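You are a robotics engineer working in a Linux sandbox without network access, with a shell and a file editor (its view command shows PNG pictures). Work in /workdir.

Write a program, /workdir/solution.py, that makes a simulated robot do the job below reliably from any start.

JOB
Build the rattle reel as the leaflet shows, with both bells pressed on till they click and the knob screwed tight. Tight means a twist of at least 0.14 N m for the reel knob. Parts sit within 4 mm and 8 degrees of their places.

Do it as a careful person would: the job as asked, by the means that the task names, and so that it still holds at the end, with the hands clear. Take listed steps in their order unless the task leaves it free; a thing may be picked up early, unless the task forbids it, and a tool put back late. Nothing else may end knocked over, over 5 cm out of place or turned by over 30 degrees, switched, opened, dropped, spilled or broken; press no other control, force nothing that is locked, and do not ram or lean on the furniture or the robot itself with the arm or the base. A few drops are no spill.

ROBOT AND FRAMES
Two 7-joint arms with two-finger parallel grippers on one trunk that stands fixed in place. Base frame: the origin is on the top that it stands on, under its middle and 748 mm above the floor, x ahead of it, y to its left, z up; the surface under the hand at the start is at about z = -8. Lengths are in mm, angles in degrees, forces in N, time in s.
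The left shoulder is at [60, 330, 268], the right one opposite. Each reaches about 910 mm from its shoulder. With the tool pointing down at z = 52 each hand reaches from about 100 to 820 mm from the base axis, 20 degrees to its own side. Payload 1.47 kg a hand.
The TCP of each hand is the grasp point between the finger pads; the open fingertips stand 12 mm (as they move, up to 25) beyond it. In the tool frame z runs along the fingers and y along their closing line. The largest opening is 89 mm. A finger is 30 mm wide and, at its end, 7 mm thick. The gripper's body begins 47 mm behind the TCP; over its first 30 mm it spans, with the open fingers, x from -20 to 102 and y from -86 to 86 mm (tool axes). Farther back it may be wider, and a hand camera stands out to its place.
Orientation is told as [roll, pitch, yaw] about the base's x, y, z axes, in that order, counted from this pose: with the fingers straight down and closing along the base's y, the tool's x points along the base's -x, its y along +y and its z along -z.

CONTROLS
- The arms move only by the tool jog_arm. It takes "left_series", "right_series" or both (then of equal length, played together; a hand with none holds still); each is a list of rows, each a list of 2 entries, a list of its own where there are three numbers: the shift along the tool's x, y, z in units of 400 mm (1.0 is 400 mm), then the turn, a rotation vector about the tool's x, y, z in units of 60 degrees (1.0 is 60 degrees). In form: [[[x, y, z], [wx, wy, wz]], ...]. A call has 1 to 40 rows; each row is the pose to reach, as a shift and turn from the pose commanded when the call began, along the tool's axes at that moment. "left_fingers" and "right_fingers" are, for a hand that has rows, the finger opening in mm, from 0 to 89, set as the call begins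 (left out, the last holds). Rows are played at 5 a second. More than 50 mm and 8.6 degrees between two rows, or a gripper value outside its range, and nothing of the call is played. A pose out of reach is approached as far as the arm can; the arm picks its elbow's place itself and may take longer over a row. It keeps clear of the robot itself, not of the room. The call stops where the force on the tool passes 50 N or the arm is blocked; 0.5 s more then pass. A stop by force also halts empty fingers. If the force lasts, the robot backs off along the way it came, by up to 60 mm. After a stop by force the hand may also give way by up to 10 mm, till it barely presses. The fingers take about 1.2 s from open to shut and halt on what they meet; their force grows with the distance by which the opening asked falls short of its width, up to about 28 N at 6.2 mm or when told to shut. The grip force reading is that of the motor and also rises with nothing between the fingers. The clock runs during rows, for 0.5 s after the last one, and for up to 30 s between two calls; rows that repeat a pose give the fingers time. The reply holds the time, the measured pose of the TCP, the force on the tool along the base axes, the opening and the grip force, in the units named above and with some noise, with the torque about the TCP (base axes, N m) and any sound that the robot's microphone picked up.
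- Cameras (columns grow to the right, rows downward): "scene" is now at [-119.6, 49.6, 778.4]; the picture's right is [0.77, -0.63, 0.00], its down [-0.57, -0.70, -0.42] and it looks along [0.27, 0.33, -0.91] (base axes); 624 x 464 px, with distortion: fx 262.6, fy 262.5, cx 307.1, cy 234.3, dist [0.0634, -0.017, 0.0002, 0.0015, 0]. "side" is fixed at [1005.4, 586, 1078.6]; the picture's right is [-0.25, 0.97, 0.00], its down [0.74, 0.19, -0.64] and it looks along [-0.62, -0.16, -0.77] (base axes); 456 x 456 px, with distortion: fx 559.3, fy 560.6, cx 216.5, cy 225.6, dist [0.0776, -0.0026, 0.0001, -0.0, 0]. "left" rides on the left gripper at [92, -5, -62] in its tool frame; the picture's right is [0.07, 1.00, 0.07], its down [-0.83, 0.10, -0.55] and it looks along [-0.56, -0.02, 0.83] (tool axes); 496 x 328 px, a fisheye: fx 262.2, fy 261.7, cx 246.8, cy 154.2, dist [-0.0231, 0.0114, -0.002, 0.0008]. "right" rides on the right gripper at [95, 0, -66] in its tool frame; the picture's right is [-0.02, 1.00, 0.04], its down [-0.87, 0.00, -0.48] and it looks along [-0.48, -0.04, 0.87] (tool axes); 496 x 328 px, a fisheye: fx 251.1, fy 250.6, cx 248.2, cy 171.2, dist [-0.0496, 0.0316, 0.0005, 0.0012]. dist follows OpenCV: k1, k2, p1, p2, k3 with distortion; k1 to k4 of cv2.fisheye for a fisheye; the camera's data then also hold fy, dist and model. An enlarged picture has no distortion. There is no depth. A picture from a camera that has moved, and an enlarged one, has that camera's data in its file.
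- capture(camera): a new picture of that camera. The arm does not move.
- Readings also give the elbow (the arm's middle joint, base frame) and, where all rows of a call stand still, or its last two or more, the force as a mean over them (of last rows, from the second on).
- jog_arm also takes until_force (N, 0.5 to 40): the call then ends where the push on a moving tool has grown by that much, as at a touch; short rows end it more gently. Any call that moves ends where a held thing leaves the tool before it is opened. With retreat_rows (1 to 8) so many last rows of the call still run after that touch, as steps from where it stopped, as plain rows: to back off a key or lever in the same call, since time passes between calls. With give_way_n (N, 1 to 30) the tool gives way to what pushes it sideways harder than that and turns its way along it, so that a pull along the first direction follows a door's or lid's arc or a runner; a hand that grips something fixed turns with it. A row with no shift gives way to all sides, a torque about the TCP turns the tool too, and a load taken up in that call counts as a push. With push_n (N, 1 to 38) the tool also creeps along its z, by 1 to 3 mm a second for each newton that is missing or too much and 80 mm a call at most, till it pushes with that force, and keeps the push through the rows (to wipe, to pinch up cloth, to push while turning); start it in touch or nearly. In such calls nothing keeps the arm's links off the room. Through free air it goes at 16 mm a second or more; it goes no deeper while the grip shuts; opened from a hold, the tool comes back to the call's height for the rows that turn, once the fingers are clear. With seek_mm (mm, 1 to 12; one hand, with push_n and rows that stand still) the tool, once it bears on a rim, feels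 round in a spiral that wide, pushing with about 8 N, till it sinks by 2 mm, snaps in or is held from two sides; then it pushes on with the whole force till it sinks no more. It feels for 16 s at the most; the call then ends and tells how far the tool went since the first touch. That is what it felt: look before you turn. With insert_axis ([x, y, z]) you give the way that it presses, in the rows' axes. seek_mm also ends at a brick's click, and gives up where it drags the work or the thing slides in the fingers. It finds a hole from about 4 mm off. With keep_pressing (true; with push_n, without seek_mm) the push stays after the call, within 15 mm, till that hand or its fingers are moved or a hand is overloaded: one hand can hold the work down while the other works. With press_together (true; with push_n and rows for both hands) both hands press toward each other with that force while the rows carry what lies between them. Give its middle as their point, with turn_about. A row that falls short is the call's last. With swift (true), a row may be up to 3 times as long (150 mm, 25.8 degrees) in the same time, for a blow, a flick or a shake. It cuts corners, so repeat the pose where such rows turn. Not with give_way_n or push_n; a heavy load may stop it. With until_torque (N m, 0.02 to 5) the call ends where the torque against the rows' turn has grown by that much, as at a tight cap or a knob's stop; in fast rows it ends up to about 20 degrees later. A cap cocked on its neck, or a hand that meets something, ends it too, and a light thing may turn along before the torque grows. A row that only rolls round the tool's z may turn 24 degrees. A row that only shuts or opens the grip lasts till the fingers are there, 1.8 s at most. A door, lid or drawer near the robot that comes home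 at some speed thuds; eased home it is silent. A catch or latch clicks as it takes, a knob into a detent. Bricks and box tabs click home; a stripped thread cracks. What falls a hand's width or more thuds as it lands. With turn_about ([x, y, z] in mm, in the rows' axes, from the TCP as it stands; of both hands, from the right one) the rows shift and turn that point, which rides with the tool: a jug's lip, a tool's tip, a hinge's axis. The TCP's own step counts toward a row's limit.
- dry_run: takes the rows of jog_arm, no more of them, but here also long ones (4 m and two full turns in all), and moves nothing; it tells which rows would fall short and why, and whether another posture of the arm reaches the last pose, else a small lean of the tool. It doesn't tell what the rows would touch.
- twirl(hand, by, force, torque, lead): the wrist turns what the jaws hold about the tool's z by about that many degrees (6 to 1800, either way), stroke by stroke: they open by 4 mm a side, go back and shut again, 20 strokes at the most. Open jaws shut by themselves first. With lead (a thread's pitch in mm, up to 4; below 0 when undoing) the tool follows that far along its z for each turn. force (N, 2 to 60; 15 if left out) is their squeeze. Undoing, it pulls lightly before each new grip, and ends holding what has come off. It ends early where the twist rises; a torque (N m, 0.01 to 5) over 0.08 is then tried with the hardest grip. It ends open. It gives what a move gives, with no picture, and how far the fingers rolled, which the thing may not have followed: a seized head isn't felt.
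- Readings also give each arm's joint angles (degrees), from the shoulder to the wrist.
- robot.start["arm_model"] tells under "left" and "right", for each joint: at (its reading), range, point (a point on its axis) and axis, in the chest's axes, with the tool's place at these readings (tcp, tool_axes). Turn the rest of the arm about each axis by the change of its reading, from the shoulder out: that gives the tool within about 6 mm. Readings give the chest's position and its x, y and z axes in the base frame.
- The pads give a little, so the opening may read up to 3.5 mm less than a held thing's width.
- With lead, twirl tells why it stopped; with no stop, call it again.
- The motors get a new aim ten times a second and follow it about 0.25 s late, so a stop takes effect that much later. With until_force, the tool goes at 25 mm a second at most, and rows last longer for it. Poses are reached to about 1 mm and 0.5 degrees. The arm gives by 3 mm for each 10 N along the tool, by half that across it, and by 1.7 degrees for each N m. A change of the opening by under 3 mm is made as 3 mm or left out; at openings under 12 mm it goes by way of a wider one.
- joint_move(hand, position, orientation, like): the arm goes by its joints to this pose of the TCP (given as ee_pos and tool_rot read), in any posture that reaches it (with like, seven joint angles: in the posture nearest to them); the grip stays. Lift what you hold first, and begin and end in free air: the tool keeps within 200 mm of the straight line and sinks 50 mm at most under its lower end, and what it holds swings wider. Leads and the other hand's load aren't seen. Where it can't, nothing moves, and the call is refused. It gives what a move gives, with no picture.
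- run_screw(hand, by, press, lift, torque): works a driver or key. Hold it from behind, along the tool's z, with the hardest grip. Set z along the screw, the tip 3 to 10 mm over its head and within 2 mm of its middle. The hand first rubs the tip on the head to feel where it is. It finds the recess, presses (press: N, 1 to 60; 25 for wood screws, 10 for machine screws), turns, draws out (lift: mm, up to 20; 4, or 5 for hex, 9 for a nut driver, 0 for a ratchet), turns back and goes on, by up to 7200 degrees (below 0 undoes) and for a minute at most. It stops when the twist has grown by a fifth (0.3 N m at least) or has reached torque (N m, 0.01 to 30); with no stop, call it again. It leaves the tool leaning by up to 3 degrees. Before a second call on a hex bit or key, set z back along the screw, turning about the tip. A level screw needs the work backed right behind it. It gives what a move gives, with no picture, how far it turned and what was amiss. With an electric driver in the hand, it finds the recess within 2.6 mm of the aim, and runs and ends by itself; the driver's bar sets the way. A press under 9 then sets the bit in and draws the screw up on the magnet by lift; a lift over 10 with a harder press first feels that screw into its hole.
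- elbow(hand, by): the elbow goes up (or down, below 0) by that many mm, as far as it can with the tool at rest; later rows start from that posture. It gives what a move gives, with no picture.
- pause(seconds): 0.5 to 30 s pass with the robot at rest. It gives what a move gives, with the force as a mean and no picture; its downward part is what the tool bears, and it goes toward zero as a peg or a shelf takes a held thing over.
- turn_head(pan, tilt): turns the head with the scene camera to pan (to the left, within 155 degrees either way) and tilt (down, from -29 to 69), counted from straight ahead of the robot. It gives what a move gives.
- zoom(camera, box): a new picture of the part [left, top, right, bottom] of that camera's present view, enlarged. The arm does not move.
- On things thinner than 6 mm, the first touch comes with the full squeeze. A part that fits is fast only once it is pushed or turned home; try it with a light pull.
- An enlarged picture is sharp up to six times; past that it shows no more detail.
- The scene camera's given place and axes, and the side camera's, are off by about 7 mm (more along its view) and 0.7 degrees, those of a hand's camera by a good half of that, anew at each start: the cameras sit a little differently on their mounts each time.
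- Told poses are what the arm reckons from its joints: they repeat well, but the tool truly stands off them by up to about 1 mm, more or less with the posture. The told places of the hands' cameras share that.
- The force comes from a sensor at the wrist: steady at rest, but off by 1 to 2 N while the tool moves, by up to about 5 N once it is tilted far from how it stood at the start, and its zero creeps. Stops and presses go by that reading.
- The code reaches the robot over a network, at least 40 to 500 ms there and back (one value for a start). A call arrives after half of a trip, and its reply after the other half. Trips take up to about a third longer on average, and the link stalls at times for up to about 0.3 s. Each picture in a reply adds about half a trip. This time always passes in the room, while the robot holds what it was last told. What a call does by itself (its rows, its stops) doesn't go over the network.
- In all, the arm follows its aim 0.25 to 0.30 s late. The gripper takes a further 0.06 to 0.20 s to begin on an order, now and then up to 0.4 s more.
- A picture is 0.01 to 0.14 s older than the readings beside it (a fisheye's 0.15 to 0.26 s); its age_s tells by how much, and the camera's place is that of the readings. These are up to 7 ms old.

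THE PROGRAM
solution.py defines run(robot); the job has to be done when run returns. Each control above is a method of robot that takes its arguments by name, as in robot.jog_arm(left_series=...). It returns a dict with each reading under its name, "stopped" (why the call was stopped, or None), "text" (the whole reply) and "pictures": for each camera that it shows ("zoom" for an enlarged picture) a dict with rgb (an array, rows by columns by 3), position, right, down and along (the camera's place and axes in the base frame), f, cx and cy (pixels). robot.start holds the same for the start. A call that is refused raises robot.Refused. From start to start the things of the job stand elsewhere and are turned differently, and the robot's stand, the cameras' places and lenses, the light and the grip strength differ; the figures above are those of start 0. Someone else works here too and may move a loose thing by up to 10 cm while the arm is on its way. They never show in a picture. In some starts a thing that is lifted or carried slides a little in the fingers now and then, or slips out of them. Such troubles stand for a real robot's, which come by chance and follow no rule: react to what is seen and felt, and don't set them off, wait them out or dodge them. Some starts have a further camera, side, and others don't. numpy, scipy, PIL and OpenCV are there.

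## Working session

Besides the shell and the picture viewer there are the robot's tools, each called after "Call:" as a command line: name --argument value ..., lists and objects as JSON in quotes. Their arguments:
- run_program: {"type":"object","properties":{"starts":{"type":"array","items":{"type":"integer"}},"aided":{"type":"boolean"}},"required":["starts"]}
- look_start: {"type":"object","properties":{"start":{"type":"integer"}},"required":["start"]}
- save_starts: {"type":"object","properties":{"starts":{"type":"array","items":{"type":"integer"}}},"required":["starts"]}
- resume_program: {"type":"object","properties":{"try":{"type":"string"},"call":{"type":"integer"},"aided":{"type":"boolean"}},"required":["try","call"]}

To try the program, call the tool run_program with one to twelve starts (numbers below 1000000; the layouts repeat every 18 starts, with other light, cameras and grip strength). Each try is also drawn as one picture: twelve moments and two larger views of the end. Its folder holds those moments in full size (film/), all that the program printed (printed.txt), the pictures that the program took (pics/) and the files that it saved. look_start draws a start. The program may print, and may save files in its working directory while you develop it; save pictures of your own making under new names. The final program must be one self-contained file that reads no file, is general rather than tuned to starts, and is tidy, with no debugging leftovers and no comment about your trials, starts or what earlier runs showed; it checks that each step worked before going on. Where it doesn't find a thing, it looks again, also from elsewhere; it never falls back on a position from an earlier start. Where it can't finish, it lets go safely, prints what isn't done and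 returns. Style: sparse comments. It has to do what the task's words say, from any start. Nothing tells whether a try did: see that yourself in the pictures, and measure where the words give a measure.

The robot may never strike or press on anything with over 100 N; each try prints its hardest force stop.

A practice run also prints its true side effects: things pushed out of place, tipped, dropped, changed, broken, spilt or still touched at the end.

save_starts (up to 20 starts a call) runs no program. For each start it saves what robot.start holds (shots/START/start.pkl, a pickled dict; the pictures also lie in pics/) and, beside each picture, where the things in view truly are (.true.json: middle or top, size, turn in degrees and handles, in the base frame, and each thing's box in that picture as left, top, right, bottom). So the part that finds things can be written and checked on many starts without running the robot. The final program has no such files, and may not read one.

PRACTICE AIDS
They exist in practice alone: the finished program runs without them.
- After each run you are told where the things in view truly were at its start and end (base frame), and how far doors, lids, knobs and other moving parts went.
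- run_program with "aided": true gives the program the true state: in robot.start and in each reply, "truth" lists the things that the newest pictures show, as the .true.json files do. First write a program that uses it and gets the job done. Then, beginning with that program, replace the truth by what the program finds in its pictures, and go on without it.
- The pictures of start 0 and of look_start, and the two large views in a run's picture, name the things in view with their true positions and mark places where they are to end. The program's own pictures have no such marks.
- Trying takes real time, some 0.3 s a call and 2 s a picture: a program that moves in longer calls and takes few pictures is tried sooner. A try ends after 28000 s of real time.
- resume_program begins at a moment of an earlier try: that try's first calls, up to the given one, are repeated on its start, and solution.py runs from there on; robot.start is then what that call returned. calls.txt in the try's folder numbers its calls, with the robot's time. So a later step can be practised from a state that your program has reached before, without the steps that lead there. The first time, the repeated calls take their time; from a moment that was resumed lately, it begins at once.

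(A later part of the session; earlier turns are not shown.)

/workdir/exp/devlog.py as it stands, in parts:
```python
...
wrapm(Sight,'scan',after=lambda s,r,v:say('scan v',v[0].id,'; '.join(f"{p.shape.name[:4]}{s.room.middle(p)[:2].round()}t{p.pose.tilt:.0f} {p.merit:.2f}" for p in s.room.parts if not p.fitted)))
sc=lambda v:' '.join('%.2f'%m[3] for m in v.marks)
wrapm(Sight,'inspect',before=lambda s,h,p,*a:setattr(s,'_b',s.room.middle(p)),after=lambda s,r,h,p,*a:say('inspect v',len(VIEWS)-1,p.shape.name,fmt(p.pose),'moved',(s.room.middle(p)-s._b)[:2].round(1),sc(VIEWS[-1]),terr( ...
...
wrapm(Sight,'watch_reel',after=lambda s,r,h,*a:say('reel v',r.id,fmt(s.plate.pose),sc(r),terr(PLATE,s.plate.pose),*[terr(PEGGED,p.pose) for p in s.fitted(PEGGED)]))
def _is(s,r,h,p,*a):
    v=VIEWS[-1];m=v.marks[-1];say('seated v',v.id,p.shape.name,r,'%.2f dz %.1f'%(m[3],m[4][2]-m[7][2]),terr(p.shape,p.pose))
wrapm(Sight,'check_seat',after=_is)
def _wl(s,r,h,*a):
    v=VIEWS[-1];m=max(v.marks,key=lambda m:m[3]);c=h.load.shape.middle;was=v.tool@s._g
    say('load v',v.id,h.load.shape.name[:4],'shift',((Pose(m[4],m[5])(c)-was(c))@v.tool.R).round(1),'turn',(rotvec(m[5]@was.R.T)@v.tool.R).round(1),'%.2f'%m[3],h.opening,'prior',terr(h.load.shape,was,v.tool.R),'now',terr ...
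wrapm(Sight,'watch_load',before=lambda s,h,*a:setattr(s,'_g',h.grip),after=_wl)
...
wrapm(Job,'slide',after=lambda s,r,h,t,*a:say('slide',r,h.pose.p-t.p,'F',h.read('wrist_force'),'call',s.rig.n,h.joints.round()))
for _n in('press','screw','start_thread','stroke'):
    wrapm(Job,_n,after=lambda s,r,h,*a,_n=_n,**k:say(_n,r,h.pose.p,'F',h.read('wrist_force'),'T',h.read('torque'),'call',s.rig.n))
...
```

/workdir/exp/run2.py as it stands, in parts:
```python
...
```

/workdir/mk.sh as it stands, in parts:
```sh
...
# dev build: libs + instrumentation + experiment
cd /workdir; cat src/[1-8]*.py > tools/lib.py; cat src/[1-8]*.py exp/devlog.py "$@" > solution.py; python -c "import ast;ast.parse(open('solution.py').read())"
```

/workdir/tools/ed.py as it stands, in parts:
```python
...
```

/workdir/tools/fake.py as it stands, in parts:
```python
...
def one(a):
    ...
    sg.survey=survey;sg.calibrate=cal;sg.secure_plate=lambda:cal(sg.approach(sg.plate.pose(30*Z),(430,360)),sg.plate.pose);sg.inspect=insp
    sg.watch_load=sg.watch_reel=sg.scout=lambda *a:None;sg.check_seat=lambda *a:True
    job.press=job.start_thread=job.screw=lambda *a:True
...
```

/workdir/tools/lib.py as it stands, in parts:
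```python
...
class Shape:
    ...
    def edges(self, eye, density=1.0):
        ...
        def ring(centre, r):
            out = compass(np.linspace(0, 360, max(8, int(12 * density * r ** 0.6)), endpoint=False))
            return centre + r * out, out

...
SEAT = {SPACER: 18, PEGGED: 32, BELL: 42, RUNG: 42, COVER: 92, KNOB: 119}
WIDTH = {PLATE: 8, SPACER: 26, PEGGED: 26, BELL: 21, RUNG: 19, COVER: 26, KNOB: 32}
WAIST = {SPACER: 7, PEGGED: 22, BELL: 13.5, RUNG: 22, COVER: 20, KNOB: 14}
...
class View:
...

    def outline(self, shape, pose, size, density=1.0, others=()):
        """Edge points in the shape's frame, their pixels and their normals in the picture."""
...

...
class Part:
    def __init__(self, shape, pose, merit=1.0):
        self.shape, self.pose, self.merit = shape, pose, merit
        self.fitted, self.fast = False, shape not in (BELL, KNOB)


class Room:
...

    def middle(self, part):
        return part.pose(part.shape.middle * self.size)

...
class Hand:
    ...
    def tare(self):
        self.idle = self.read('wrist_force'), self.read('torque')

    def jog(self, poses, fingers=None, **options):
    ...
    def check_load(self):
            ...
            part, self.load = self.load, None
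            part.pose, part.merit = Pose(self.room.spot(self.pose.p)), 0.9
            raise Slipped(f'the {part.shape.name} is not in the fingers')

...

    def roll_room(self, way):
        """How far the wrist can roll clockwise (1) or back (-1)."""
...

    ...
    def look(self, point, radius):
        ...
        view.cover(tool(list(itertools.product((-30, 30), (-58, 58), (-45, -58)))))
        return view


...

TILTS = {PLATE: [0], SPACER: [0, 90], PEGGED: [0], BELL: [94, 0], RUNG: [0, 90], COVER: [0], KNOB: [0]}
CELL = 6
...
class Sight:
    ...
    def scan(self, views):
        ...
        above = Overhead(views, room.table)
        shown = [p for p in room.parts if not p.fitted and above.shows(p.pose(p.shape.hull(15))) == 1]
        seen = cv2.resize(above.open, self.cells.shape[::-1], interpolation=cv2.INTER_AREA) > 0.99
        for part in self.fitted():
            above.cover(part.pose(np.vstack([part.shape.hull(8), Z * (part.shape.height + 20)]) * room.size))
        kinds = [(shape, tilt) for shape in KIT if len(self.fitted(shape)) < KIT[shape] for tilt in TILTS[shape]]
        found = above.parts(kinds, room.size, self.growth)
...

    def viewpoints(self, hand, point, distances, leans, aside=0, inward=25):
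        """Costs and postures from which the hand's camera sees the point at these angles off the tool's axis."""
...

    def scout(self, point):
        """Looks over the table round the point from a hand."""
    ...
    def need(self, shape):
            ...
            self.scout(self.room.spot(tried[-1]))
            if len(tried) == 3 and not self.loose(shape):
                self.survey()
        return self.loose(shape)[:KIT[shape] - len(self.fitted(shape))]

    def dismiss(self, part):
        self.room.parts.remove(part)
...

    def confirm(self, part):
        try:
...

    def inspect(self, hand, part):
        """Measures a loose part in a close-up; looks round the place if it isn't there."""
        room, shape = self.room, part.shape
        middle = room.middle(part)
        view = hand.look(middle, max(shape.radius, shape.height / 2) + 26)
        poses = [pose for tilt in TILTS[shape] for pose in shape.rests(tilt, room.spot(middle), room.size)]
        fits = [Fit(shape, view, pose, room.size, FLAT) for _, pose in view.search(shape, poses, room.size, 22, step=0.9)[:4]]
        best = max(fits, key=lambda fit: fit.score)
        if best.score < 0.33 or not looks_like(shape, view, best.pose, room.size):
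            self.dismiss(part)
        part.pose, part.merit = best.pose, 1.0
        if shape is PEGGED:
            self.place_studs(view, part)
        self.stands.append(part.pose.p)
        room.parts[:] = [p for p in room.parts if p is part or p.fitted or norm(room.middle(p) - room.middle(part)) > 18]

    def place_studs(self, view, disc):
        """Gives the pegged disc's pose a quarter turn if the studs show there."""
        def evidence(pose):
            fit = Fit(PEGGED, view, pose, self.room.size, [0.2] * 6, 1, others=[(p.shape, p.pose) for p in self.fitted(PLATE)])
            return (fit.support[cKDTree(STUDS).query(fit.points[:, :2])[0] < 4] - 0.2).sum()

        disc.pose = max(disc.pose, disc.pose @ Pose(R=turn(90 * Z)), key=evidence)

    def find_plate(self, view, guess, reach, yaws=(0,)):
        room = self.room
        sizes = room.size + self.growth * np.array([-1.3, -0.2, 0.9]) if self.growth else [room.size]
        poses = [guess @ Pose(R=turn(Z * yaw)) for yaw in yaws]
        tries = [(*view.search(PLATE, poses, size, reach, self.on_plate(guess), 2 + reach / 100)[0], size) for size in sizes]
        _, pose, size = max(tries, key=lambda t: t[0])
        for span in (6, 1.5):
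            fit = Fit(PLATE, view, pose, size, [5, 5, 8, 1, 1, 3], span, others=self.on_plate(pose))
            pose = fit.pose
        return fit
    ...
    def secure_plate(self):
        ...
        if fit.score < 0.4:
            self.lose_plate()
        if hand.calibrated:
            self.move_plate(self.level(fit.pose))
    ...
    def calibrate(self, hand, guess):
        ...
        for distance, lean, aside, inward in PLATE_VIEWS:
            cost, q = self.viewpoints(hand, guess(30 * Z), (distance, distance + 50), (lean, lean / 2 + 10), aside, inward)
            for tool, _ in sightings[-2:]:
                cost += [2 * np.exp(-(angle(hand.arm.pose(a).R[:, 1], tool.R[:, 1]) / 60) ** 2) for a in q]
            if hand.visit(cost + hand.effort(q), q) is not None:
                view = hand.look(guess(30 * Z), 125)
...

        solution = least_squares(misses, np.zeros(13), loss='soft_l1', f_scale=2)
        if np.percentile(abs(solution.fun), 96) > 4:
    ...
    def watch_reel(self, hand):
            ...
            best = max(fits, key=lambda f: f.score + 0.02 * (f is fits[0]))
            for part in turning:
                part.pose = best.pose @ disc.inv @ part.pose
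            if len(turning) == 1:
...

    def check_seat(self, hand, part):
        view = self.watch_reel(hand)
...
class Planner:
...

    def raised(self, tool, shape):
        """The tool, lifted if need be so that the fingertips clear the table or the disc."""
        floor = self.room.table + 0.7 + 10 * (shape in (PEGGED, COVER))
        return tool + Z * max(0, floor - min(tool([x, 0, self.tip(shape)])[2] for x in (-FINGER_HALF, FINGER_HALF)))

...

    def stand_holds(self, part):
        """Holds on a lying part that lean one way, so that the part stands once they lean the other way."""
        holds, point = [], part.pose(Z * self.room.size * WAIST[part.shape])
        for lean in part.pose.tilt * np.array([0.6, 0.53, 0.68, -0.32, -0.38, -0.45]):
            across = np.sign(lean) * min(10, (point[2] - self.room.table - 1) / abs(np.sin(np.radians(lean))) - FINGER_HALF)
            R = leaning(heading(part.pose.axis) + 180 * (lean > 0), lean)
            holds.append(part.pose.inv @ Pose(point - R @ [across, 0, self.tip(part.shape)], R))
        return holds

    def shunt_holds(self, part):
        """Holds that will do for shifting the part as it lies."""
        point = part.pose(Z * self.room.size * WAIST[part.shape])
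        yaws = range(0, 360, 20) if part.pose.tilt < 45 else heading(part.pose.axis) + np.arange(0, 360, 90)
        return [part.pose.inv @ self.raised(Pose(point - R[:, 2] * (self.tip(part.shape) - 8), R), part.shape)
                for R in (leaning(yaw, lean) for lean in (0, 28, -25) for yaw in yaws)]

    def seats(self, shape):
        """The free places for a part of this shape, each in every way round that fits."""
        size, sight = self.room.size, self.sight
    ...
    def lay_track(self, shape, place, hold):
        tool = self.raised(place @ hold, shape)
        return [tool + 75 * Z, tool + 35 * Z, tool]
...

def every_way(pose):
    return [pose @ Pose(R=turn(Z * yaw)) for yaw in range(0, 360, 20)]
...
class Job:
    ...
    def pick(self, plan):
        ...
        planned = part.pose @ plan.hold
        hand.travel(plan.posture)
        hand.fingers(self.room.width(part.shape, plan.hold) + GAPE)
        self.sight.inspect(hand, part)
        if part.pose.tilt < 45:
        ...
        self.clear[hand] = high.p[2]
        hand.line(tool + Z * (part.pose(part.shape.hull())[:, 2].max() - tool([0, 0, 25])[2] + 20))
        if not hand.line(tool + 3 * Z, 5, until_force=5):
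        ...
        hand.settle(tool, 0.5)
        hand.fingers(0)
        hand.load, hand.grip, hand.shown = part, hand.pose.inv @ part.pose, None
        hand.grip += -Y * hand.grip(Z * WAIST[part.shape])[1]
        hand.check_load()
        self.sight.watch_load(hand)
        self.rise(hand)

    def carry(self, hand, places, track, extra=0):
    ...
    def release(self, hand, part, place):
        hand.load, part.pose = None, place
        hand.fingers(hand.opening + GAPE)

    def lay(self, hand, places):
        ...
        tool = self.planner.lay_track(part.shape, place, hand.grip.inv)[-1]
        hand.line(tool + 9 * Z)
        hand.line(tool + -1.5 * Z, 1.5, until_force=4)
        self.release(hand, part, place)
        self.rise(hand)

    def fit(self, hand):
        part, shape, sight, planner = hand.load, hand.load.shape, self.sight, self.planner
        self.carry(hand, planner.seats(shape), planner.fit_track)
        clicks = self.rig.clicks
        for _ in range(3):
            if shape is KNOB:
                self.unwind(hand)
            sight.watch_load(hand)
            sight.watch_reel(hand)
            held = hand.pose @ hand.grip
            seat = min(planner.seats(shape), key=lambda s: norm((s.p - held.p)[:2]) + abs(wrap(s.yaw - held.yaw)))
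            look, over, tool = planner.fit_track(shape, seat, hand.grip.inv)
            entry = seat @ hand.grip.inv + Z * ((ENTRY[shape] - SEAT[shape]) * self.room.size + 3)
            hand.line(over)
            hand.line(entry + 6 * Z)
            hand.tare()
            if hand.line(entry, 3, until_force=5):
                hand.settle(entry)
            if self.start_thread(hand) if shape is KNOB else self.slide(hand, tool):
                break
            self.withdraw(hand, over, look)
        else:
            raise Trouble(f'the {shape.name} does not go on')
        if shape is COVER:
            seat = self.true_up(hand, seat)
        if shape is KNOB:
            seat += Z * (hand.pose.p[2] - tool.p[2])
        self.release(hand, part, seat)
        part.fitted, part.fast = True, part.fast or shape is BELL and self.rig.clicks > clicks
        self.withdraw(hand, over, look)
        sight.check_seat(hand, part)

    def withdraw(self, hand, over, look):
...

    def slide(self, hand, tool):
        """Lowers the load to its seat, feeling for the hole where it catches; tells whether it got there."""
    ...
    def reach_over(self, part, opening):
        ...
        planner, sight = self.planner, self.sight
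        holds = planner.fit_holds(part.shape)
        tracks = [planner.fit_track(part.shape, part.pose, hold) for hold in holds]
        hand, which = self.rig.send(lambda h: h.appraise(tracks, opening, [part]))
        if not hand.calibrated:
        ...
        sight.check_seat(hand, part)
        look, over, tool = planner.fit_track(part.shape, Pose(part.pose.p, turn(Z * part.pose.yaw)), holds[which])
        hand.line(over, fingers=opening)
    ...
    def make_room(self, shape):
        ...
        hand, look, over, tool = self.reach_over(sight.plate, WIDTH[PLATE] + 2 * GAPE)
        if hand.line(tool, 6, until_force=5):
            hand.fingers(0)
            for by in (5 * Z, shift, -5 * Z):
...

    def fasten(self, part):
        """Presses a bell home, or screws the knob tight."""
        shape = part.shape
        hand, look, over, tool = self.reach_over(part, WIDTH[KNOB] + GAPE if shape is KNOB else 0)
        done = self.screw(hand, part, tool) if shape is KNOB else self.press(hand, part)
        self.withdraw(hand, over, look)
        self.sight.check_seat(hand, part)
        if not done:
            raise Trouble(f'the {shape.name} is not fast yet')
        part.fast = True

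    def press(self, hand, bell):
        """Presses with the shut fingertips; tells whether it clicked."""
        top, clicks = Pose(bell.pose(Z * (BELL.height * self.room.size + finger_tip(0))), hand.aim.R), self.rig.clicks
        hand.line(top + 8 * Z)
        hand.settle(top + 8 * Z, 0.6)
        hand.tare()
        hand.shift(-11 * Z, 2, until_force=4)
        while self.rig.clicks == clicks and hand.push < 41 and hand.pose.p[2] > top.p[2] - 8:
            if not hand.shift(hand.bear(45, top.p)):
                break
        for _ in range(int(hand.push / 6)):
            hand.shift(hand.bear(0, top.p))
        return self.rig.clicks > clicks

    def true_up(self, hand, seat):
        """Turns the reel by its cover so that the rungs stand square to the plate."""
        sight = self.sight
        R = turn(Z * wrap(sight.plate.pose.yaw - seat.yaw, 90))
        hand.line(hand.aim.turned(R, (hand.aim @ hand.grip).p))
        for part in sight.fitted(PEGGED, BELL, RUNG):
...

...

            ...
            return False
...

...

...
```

```bash
cd /workdir && python - <<'E'
import sys;sys.path.insert(0,'tools')
from ed import *
sub(20,"max(8, int(12 * density * r ** 0.6))","4 * max(2, round(3 * density * r ** 0.6))")
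# hand
sub(60,"""        self.idle = self.read('wrist_force'), self.read('torque')
""","""        self.idle, self.lag = (self.read('wrist_force'), self.read('torque')), self.aim.p - self.pose.p
""")
sub(60,"""    def roll_room(self""","""    def relax(self):
        \"\"\"Stops pushing, and stays where it is.\"\"\"
        self.line(Pose(self.pose.p + self.lag, self.aim.R), 3)

    def lower(self, goal, within=0.5):
        \"\"\"Goes straight down on the goal; tells whether the way was free.\"\"\"
        self.line(goal + Z * (self.aim.p[2] - goal.p[2]))
        if not self.line(goal + 2 * Z, 7, until_force=5):
            return False
        self.settle(goal, within)
        self.tare()
        return True

    def roll_room(self""")
sub(60,"part.pose, part.merit = Pose(self.room.spot(self.pose.p)), 0.9","part.pose, part.merit = Pose(self.room.spot(self.pose.p)), 0.6")
# room
sub(45,"""    def middle(self, part):""","""    def floors(self, point, spare=0):
        \"\"\"The heights of the table and of what stands on it under the point.\"\"\"
        heights = [self.table]
        for part in self.parts:
            x, y, _ = abs(part.pose.inv(point)) / self.size
            beyond = max(x - PLATE.board[0], y - PLATE.board[1]) if part.shape is PLATE else np.hypot(x, y) - PEGGED.radius
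            if part.fitted and part.shape in DECK and beyond < spare:
                heights.append(part.pose.p[2] + DECK[part.shape] * self.size)
        return [z for i, z in enumerate(heights) if all(abs(z - other) > 3 for other in heights[:i])]

    def foot(self, part):
        return part.pose(part.shape.hull() * self.size)[:, 2].min()

    def middle(self, part):""")
sub(20,"WIDTH = {","DECK = {PLATE: 18, PEGGED: 10, RUNG: 60, COVER: 10}\nWIDTH = {")
# sight
sub(70,"BELL: [94, 0], RUNG: [0, 90], COVER: [0], KNOB: [0]}","BELL: [94, 0, 75], RUNG: [0, 90], COVER: [0], KNOB: [0, 56, 90, 180]}")
between(70,"    def viewpoints(self","    def scout(self","""    def viewpoints(self, hand, point, distances, leans, aside=0, inward=25, unlike=()):
        \"\"\"Costs and postures from which the hand's camera sees the point at these angles off the tool's axis.\"\"\"
        ray = turn(Y * -inward) @ turn(X * aside) @ Z
        tracks = [[Pose(point - R @ (hand.camera.p + distance * ray), R)] for distance in distances
                  for R in (leaning(yaw, lean) for lean in leans for yaw in range(0, 360, 20))]
        cost, q = hand.appraise(tracks, hand.opening)
        for old in unlike:
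            cost += [2.5 * np.exp(-(wrap(tool.yaw - old.yaw) / 60) ** 2) for tool, in tracks]
        return cost + np.repeat(np.arange(len(tracks) // 18), 18) / 2, q

    def approach(self, point, distances, unlike=()):
        \"\"\"Takes the handier camera to look down on the point.\"\"\"
        return self.rig.send(lambda hand: self.viewpoints(hand, point, distances, (20, 0, 45), unlike=unlike))[0]

""")
sub(70,"""            if len(tried) == 3 and not self.loose(shape):
                self.survey()
""","""            if len(tried) == 3 and not self.loose(shape):
                self.survey()
            if len(tried) == 4 and self.fitted():
                self.search_reel(shape)
""")
between(70,"    def dismiss(self","    def confirm(self","""    def search_reel(self, shape):
        \"\"\"Looks from all sides for a part that has fallen on the reel, on the plate or right beside it.\"\"\"
        middle, tools = self.plate.pose(30 * Z), []
        while len(tools) < 3 and sum(p.shape is shape and p.merit > 0.62 for p in self.room.parts) < KIT[shape]:
            view = self.approach(middle, (320, 380), tools).look(middle, 140)
            tools.append(view.tool)
            for part in self.fitted(shape):
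                view.cover(part.pose(shape.hull(2) * self.room.size))
            stray = Part(shape, self.plate.pose)
            if self.locate(view, stray, 120, 0.45):
                self.room.parts.append(stray)

    def dismiss(self, part):
        self.room.parts.remove(part)
        self.mirages.append(part)
        self.scout(part.pose.p)
        if any(norm(part.pose.p - plate.pose.p) < 170 for plate in self.fitted(PLATE)):
            self.search_reel(part.shape)
        raise Trouble(f'the {part.shape.name} is not where it seemed to be')

""")
between(70,"    def inspect(self","    def find_plate(self","""    def inspect(self, hand, part):
        \"\"\"Measures a loose part in a close-up; looks round the place if it isn't there.\"\"\"
        view = hand.look(self.room.middle(part), max(part.shape.radius, part.shape.height / 2) + 26)
        if not self.locate(view, part, 22, 0.42):
            self.dismiss(part)

    def locate(self, view, part, reach, least):
        \"\"\"Finds how the part lies, within `reach` of where it was thought to be; tells whether it did.\"\"\"
        room, shape, size = self.room, part.shape, self.room.size
        middle, rough = room.middle(part), [part.pose]
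        ray = middle - view.camera.p
        others = [(p.shape, p.pose) for p in self.fitted() if norm(p.pose.p - middle) < 130]
        for floor, tilt in itertools.product(room.floors(middle, reach), TILTS[shape]):
            spot = np.r_[(middle + ray * (floor - room.foot(part)) / ray[2])[:2], floor]
            found = view.search(shape, shape.rests(tilt, spot, size), size, reach, step=1.2 + reach / 200)[:4]
            rough += [pose for _, pose in found if floor in room.floors(pose(shape.middle), 3)]
        fits = []
        for pose in rough:
            turns = range(-8, 9, 2) if shape.period or pose.tilt % 180 else [0]
            poses = [pose.turned(turn(Z * yaw), pose(shape.middle)) for yaw in turns]
            fits.append(Fit(shape, view, view.search(shape, poses, size, 2.1, step=0.7)[0][1], size, FLAT, others=others))
        best = max(fits, key=lambda fit: fit.score - 0.08 * (fit.pose.tilt > 135))
        propped = Fit(shape, view, best.pose, size, [3, 3, 2, 12, 12, 8], 4, others=others)
        if propped.score > best.score + 0.15 and angle(propped.pose.axis, best.pose.axis) > 5:
            best = propped
        if best.score < least or not looks_like(shape, view, best.pose, size):
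            return False
        part.pose, part.merit = view.best_quarter(shape, best.pose, size) if shape is PEGGED else best.pose, 1.0
        self.stands.append(part.pose.p)
        room.parts[:] = [p for p in room.parts if p is part or p.fitted or norm(room.middle(p) - room.middle(part)) > 18]
        return True

""")
sub(30,"""    def outline(self, shape""","""    def best_quarter(self, shape, pose, size, others=()):
        \"\"\"Of the pose and its quarter turns, the one that accounts for the most edges.\"\"\"
        poses = [pose @ Pose(R=turn(Z * yaw)) for yaw in range(0, shape.period or 360, 90)]
        evidence = [(Fit(shape, self, at, size, [0] * 6, 1, others=others).support - 0.2).sum() for at in poses]
        evidence[0] += 4
        return poses[np.argmax(evidence)]

    def outline(self, shape""")
between(70,"            cost, q = self.viewpoints(hand, guess","            if hand.visit(cost + hand.effort(q), q)","""            cost, q = self.viewpoints(hand, guess(30 * Z), (distance, distance + 50), (lean, lean / 2 + 10), aside, inward,
                                      [tool for tool, _ in sightings[-2:]])
""")
between(70,"        solution = least_squares","            self.lose_plate()\n        camera, plate","""        rough = least_squares(misses, np.zeros(13), loss='soft_l1', f_scale=2)
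        solution = least_squares(misses, rough.x, loss='cauchy', f_scale=3)
        if (abs(solution.fun[:-13]).reshape(len(sightings), -1).max(1) < 5).sum() < 4:
""")
between(70,"            for part in turning:\n","        return view\n","""            if best.score > 0.4:
                change = view.best_quarter(reel, best.pose, room.size, [(PLATE, plate.pose)]) @ disc.inv
                for part in turning:
                    part.pose = change @ part.pose
""")
between(70,"    def check_seat",None,"""    def check_seat(self, part, hand=None):
        \"\"\"Makes sure that a part sits where it was fitted, from other sides if in doubt.\"\"\"
        tools = []
        while len(tools) < 3:
            view = self.watch_reel(hand or self.approach(self.room.middle(part), (260, 320), tools))
            others = [(p.shape, p.pose) for p in self.fitted() if p is not part]
            fit = Fit(part.shape, view, part.pose, self.room.size, [0.5, 0.5, 3, 1, 1, 1], 3, others=others)
            if fit.score > 0.4 and abs(fit.pose.p[2] - part.pose.p[2]) < 3.5:
                part.merit = 1.0
                return
            hand, tools = None, tools + [view.tool]
        self.dismiss(part)


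""")
# planner
sub(80,"""    def raised(self, tool, shape):
        \"\"\"The tool, lifted if need be so that the fingertips clear the table or the disc.\"\"\"
        floor = self.room.table + 0.7 + 10 * (shape in (PEGGED, COVER))
""","""    def raised(self, tool, shape, floor):
        \"\"\"The tool, lifted if need be so that the fingertips clear the floor or the disc.\"\"\"
        floor += 0.7 + 10 * (shape in (PEGGED, COVER))
""")
sub(80,"self.raised(place @ hold, shape)","self.raised(place @ hold, shape, self.room.table)")
between(80,"    def stand_holds","    def seats(self","""    def stand_holds(self, part):
        \"\"\"Holds that lean one way, so that the part turns toward upright as they come to lean the other way.\"\"\"
        holds, point = [], part.pose(Z * self.room.size * WAIST[part.shape])
        tilt, yaws = (90, range(0, 360, 30)) if part.pose.tilt > 135 else (part.pose.tilt, [heading(part.pose.axis)])
        for lean, yaw in itertools.product(tilt * np.array([0.6, 0.53, 0.68, -0.32, -0.38, -0.45]), yaws):
            across = np.sign(lean) * min(10, (point[2] - self.room.foot(part) - 1) / abs(np.sin(np.radians(lean))) - FINGER_HALF)
            R = leaning(yaw + 180 * (lean > 0), lean)
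            holds.append(part.pose.inv @ Pose(point - R @ [across, 0, self.tip(part.shape)], R))
        return holds

    def shunt_holds(self, part):
        \"\"\"Holds that will do for shifting the part as it lies.\"\"\"
        point, floor = part.pose(Z * self.room.size * WAIST[part.shape]), self.room.foot(part)
        yaws = range(0, 360, 20) if part.pose.tilt < 45 else heading(part.pose.axis) + np.arange(0, 360, 90)
        return [part.pose.inv @ self.raised(Pose(point - R[:, 2] * (self.tip(part.shape) - 8), R), part.shape, floor)
                for R in (leaning(yaw, lean) for lean in (0, 28, -25) for yaw in yaws)]

""")
sub(80,"""def every_way(pose):""","""def resting_tilt(part):
    return min(TILTS[part.shape], key=lambda tilt: abs(tilt - part.pose.tilt))


def every_way(pose):""")
sub(80,"""            plan = cheapest([plan] + [planner.plan_move(p, planner.stand_holds(p), 0) for p in parts if p not in upright])
""","""            plan = cheapest([plan] + [planner.plan_move(p, planner.stand_holds(p), 90 * (p.pose.tilt > 135))
                                      for p in parts if p not in upright])
""")
sub(80,"planner.shunt_holds(p), round(p.pose.tilt))","planner.shunt_holds(p), resting_tilt(p))")
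# job
sub(80,"""        hand.travel(plan.posture)
""","""        hand.travel(plan.posture)
        hand.shunned.append(plan.posture)
""")
between(80,"        hand.line(tool + Z * (part.pose(part.shape.hull())","        hand.fingers(0)\n        hand.load","""        if not hand.lower(tool):
            raise Trouble(f'the fingers met something at the {part.shape.name}')
""")
sub(80,"""        hand.check_load()
        self.sight.watch_load(hand)
""","""        hand.check_load()
        hand.shunned.pop()
        self.sight.watch_load(hand)
""")
sub(80,"""        hand.line(tool + 9 * Z)
        hand.line(tool + -1.5 * Z, 1.5, until_force=4)
""","""        if hand.lower(tool + 6 * Z, 3):
            hand.line(tool + -1.5 * Z, 1.5, until_force=4)
""")
between(80,"    def fit(self, hand):","    def slide(self","""    def fit(self, hand):
        part, shape, sight, planner = hand.load, hand.load.shape, self.sight, self.planner
        self.carry(hand, planner.seats(shape), planner.fit_track)
        clicks = self.rig.clicks
        for _ in range(3):
            if shape is KNOB:
                self.unwind(hand)
            sight.watch_load(hand)
            sight.watch_reel(hand)
            held = hand.pose @ hand.grip
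            seat = min(planner.seats(shape), key=lambda s: norm((s.p - held.p)[:2]) + abs(wrap(s.yaw - held.yaw)))
            entry = seat + Z * (ENTRY[shape] - SEAT[shape]) * self.room.size
            look, over, tool = planner.fit_track(shape, seat, hand.grip.inv)
            hand.line(over)
            with contextlib.suppress(Slipped):
                hand.lower(entry @ hand.grip.inv + 3 * Z, 0.35)
                if not (self.start_thread(hand) if shape is KNOB else self.slide(hand, tool)):
                    self.withdraw(hand, over, look)
                    continue
            self.release(hand, part, entry if shape is KNOB else seat)
            part.fitted, part.merit = True, 0.9
            part.fast |= shape is BELL and self.rig.clicks > clicks
            self.withdraw(hand, over, look)
            hand.shunned.clear()
            return sight.check_seat(part, hand)
        raise Trouble(f'the {shape.name} does not go on')

    def withdraw(self, hand, over, look):
        hand.shift(Z * (over.p[2] - hand.aim.p[2]), 14)
        hand.line(Pose(look.p, hand.aim.R) if norm(rotvec(look.R @ hand.aim.R.T)) > 100 else look)

""")
sub(80,"""        hand.fingers(hand.opening + GAPE)
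""","""        hand.fingers(self.room.width(part.shape, hand.grip.inv) + GAPE - 1)
""")
sub(80,"""        sight.check_seat(hand, part)
        look, over, tool""","""        sight.watch_reel(hand)
        look, over, tool""")
sub(80,"""planner.fit_track(part.shape, Pose(part.pose.p, turn(Z * part.pose.yaw)), holds[which])""","""(pose + (part.pose.p - seat.p) for pose in tracks[which])""")
sub(80,"""        holds = planner.fit_holds(part.shape)
        tracks = [planner.fit_track(part.shape, part.pose, hold) for hold in holds]
""","""        seat = Pose(part.pose.p, turn(Z * part.pose.yaw))
        tracks = [planner.fit_track(part.shape, seat, hold) for hold in planner.fit_holds(part.shape)]
""")
sub(80,"        if hand.line(tool, 6, until_force=5):\n            hand.fingers(0)","        if hand.lower(tool):\n            hand.fingers(0)")
between(80,"    def fasten(self","    def roll(self","""    def fasten(self, part):
        \"\"\"Presses a bell home, turns the cover square, or screws the knob tight.\"\"\"
        hand, look, over, tool = self.reach_over(part, 0 if part.shape is BELL else WIDTH[part.shape] + GAPE)
        part.fast = {BELL: self.press, COVER: self.true_up, KNOB: self.screw}[part.shape](hand, part, tool)
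        part.merit = 0.9
        self.withdraw(hand, over, look)
        self.sight.check_seat(part, hand)
        if not part.fast:
            raise Trouble(f'the {part.shape.name} is not home yet')

    def press(self, hand, bell, tool):
        \"\"\"Presses with the shut fingertips; tells whether it clicked.\"\"\"
        top, clicks = Pose(bell.pose(Z * (BELL.height * self.room.size + finger_tip(0))), tool.R), self.rig.clicks
        if hand.lower(top + 8 * Z):
            hand.shift(-11 * Z, 2, until_force=4)
        for _ in range(30):
            if self.rig.clicks > clicks or hand.push > 41 or abs(hand.pose.p[2] - top.p[2] + 2) > 6:
                break
            hand.shift(hand.bear(45, top.p))
        hand.relax()
        return self.rig.clicks > clicks

    def askew(self):
        return wrap(self.sight.fitted(PEGGED)[0].pose.yaw - self.sight.plate.pose.yaw, 180)

    def true_up(self, hand, cover, tool):
        \"\"\"Turns the reel by its cover so that it stands on the plate as in the leaflet.\"\"\"
        if not hand.lower(tool):
            return False
        hand.fingers(0)
        arrived = hand.line(hand.aim.turned(turn(-Z * self.askew()), cover.pose.p))
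        for part in self.sight.fitted(PEGGED, BELL, RUNG, COVER):
            part.pose = part.pose.turned(turn(Z * (hand.pose.yaw - tool.yaw)), cover.pose.p)
        hand.fingers(WIDTH[COVER] + GAPE)
        return arrived

""")
sub(80,"""            part.fast |= shape is BELL and self.rig.clicks > clicks
""","""            part.fast |= shape is BELL and self.rig.clicks > clicks or shape is COVER and abs(self.askew()) < 3
""")
sub(45,"shape not in (BELL, KNOB)","shape not in (BELL, COVER, KNOB)")
between(80,"    def screw(self","    def choose(self","""    def screw(self, hand, knob, tool):
        \"\"\"Turns the knob stroke by stroke; tells whether it came tight.\"\"\"
        hand.grip = tool.inv @ knob.pose
        seat = Pose(self.sight.plate.pose(Z * SEAT[KNOB] * self.room.size))
        tool += Z * (seat.p[2] - knob.pose.p[2])
        for _ in range(14 if hand.lower(tool) else 0):
            self.unwind(hand)
            hand.shift(Z * (tool.p[2] - hand.pose.p[2]))
            hand.tare()
            hand.fingers(0)
            gripped = abs(hand.opening + 0.8 - WIDTH[KNOB] * self.room.size) < 3
            tight = gripped and not self.stroke(hand, 8) and self.tighten(hand)
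            hand.relax()
            hand.fingers(WIDTH[KNOB] + GAPE)
            if tight or not gripped:
                knob.pose = seat
                return tight
        return False

    def tighten(self, hand):
        for _ in range(3):
            hand.shift(self.follow(hand, 9))
        for _ in range(14):
            self.roll(hand, 3, 2, self.follow(hand, 9))
            if hand.twist > TIGHT:
                return True
        return False

""")
sub(80,"""        elif slack := [part for""","""        elif unchecked := [part for part in sight.fitted() if part.merit < 1]:
            sight.check_seat(unchecked[0])
        elif slack := [part for""")
sub(80,"sum(part.fast for part in self.sight.fitted(shape))","sum(p.fast and p.merit == 1 for p in self.sight.fitted(shape))")
between('exp/devlog.py',"def _is(","wrapm(Sight,'check_seat'","""def _is(s,r,p,*a):
    v=VIEWS[-1];m=v.marks[-1];say('seated v',len(VIEWS)-1,p.shape.name,'%.2f dz %.1f'%(m[3],m[4][2]-m[7][2]),terr(p.shape,p.pose))
""")
sub('exp/devlog.py',"    v=VIEWS[-1];m=max(v.marks","    v=VIEWS[-1].v;m=max(v.marks")
sub('exp/devlog.py',"sc=lambda v:' '.join('%.2f'%m[3] for m in v.marks)","sc=lambda v:' '.join(f'{n[:2]}%.2f'%max(m[3] for m in v.marks if m[0]==n) for n in dict.fromkeys(m[0] for m in v.marks))")
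sub('exp/devlog.py',"('press','screw','start_thread','stroke')","('press','screw','start_thread','stroke','true_up','tighten')")
sub('exp/devlog.py',"'now',terr(","'now' if h.grip is s._g else 'CHANGED now',terr(")
sub('tools/fake.py',"sg.check_seat=lambda *a:True","sg.check_seat=lambda p,*a:setattr(p,'merit',1)")
E
./mk.sh exp/run2.py; python tools/fake.py '[0,2]'; cat tools/det.py
```

```text
2 0 25s OK call6 spL38:4 peL38:3 be~L-30:12 beL0:4 +beL be~L-30:12 beL0:4 +beL ruL0:2 ruL0:2 ruL0:3 ruL0:3 calr6 coR0:2 knR0:2 +knR
0 0 27s OK call6 spL38:4 peL38:3 +waL be~L-30:14 beL0:4 +beL calr4 be~R-42:14 beL0:6 +beL ruL0:2 ruL0:3 ruL0:4 ruL0:6 coL0:4 knL0:1 +knL
import sys;sys.path.insert(0,'/workdir/tools')
from data import *
import time
def run(s,groups=(0,),draw=False):
    T=true_room(s);G=views_of(s);out=[]
    leaf=find_leaflets(G[0][0],-5)
    for g in groups:
        if g>=len(G):continue
        rig=Rig(FakeRobot(start(s)));sg=Sight(rig);rig.room.leaflets=leaf
        if g:rig.room.size=T.size;rig.room.table=T.table;sg.growth=0
        keep=[];_o=Overhead.__init__
        def oi(self,*a):_o(self,*a);self.open0=self.open.copy();keep.append(self)
        Overhead.__init__=oi;t=time.time();sg.scan(G[g]);t=time.time()-t;Overhead.__init__=_o
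        A=keep[0];A.open=A.open0;res=[];left=list(T.parts)
        for p in rig.room.parts:
            m=rig.room.middle(p);q=min(T.parts,key=lambda q:norm((T.middle(q)-m)[:2]));d=norm((T.middle(q)-m)[:2])
            ok=d<32 and q.shape is p.shape and abs(q.pose.tilt-p.pose.tilt)<30
            if ok and q in left:left.remove(q)
            res.append((p,ok,q.shape.name if d<32 else '',m))
        miss=[q for q in left if A.shows(q.pose(q.shape.hull(12)))==1]
        out.append((g,A,res,miss,t,sg,T))
    return out
if __name__=='__main__':
    groups=eval(sys.argv[1]);ims=[];crops=[]
    for s in eval(sys.argv[2]) if len(sys.argv)>2 else SS:
        for g,A,res,miss,t,sg,T in run(s,groups):
            print(s,g,'%.0fs'%t,'ok',' '.join(f'{p.shape.name[:2]}{p.merit*100:.0f}' for p,ok,n,m in res if ok),'| FALSE',' '.join(f'{p.shape.name[:2]}{"_" if p.pose.tilt>45 else ""}{p.merit*100:.0f}{"="+n[:2] if n else ""}' for p,ok,n,m in res if not ok),'| MISS',' '.join(q.shape.name[:2] for q in miss),flush=True)
            im=np.uint8(A.rgb*(.5+.5*A.open[...,None]))[:,:,::-1].copy()
            for p,ok,n,m in res:
                uv=np.int32(A.project(m));cv2.circle(im,uv,26,(0,255,0) if ok else(0,0,255),2);cv2.putText(im,p.shape.name[:2],uv+[24,0],0,.8,(255,255,255),2)
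            for q in miss:cv2.circle(im,np.int32(A.project(T.middle(q))),30,(255,0,0),3)
            cl=cv2.resize(np.uint8(sg.cells>.25),MAP_SIZE,interpolation=0)>0;im[cl]=im[cl]//2+np.uint8([127,0,127])
            ims.append(np.rot90(im).copy())
    pickle.dump(ims,open('/tmp/det.pkl','wb'));mont(ims[:4],'/tmp/a.png',2,900)
```

```bash
cd /workdir && python - <<'E'
import sys;sys.path.insert(0,'tools')
from ed import *
l="        shown = [p for p in room.parts if not p.fitted and above.shows(p.pose(p.shape.hull(15))) == 1]\n"
sub(70,l,"")
sub(70,"        kinds = [(shape, tilt)",l+"        kinds = [(shape, tilt)")
sub(80,"""            if tight or not gripped:
                knob.pose = seat
                return tight
""","""            knob.pose = seat + Z * (not tight) * max(0, knob.pose.p[2] - seat.p[2] - 0.8 * PITCH)
            if tight or not gripped:
                return tight
""")
E
./mk.sh exp/run2.py; cat > tools/loc.py <<'E'
import os;os.environ['OMP_NUM_THREADS']=os.environ['OPENBLAS_NUM_THREADS']='1'
import sys;sys.path.insert(0,'/workdir/tools')
from vw import *
from data import *
import re,time
def one(r):
    V=load(r);out=[];rng=np.random.default_rng(0);txt=open(glob.glob(f'/workdir/runs/{r}/out.txt')[-1]).read()
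    size,table=map(float,re.search(r'size (\S+) table (\S+)',txt).groups());t0=time.time()
    for i,name in re.findall(r'inspect v (\d+) (\w+)',txt):
        d=V[int(i)];sh=[s for s in KIT if s.name.startswith(name)][0];m=max(d['marks'],key=lambda m:m[3]);c=Pose(m[4],m[5])(sh.middle*size)
        t=min((t for t in d['truth'] if NAMES.get(t['name']) is sh),key=lambda t:norm(c-t['centre']))
        sg=Sight(Rig(FakeRobot(start(0))));sg.room.size,sg.room.table=size,table
        p=Part(sh,Pose(sg.room.spot(c+rng.uniform(-6,6,3))));v=toview(d);sc=[]
        _f=Fit.__init__
        def fi(self,*a,**k):_f(self,*a,**k);sc.append((self.score,round(self.pose.tilt)))
        Fit.__init__=fi;ok=sg.locate(v,p,22,.42);Fit.__init__=_f
        e=norm((sg.room.middle(p)-t['centre'])[:2]);y=abs(wrap(p.pose.yaw-t['yaw'],sh.period)) if sh.period else 0
        out.append(f"{name[:2]}{max(sc)[0]*100:.0f}/{max([s for s,k in sc if abs(k-t['tilt'])>12]+[0])*100:.0f}"+('' if ok and e<1.7 and y<2 and abs(p.pose.tilt-t['tilt'])<6 else f"!v{i},{ok},e{e:.1f},y{y:.0f},t{p.pose.tilt:.0f}/{t['tilt']}"))
    print(r,'%.0fs'%(time.time()-t0),*out,flush=True)
from multiprocessing import Pool
with Pool(2) as P:P.map(one,sys.argv[1:],1)
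E
python tools/loc.py 014_start17 014_start20 014_start23 015_start29; python tools/det.py '(0,)' | sed 's/ ok.*| FALSE/ F/' | tr '\n' ';'
```

```text
014_start20 6s sp87/28 pe80/0 be77/67 be50/50!v27,True,e3.4,y0,t75/94 be78/48 be60/36 be70/35 be60/36 ru84/30 ru80/48 ru78/38 ru83/35 co83/0 co69/0 kn60/38
014_start17 7s sp82/28 pe69/0 pe72/0 be77/59 be77/57 be75/55 be73/37 be39/34!v43,False,e5.2,y0,t0/94 be77/44 ru82/25 ru83/36 ru80/34 ru83/17 co73/0 kn55/37
014_start23 10s sp80/29 pe63/0 be73/61 be77/56 be66/50 be73/59 be69/34 be81/37 be73/63 be76/58 be67/38 be76/42 be70/40 ru76/27 ru75/32 ru75/22 ru74/21 co70/0 co73/0 co70/0 kn54/31
015_start29 10s sp83/28 pe73/0 pe77/0 be74/46 be74/54 be83/59 be72/34 be78/44!v51,True,e1.8,y0,t94/94 be76/41 ru85/39 ru85/28 ru85/25 ru85/39 ru76/23 ru85/17 ru83/25 ru86/33 co76/0 kn68/36 kn64/40 kn63/40
0 0 13s F  | MISS ;1 0 12s F  | MISS ;3 0 13s F be69=be | MISS ;4 0 17s F  | MISS be;5 0 14s F  | MISS ;6 0 14s F  | MISS ;7 0 12s F  | MISS ;8 0 14s F be56 | MISS ;9 0 12s F be60=be | MISS be;11 0 12s F  | MISS ;12 0 13s F be_53 | MISS ;13 0 14s F  | MISS ;15 0 15s F be56 | MISS ;16 0 14s F be_63 | MISS ;17 0 15s F be77=be | MISS be;
```

```bash
cd /workdir && ls && wc -l src/*.py
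```

```text
build.sh
exp
mk.sh
pics
runs
shots
solution.py
src
start0
tmp
tools
  114 src/10_geom.py
  132 src/20_shapes.py
  144 src/30_vision.py
  159 src/40_finding.py
   64 src/45_room.py
   90 src/50_arm.py
  312 src/60_hand.py
  330 src/70_sight.py
  492 src/80_job.py
    6 src/90_run.py
 1843 total
```

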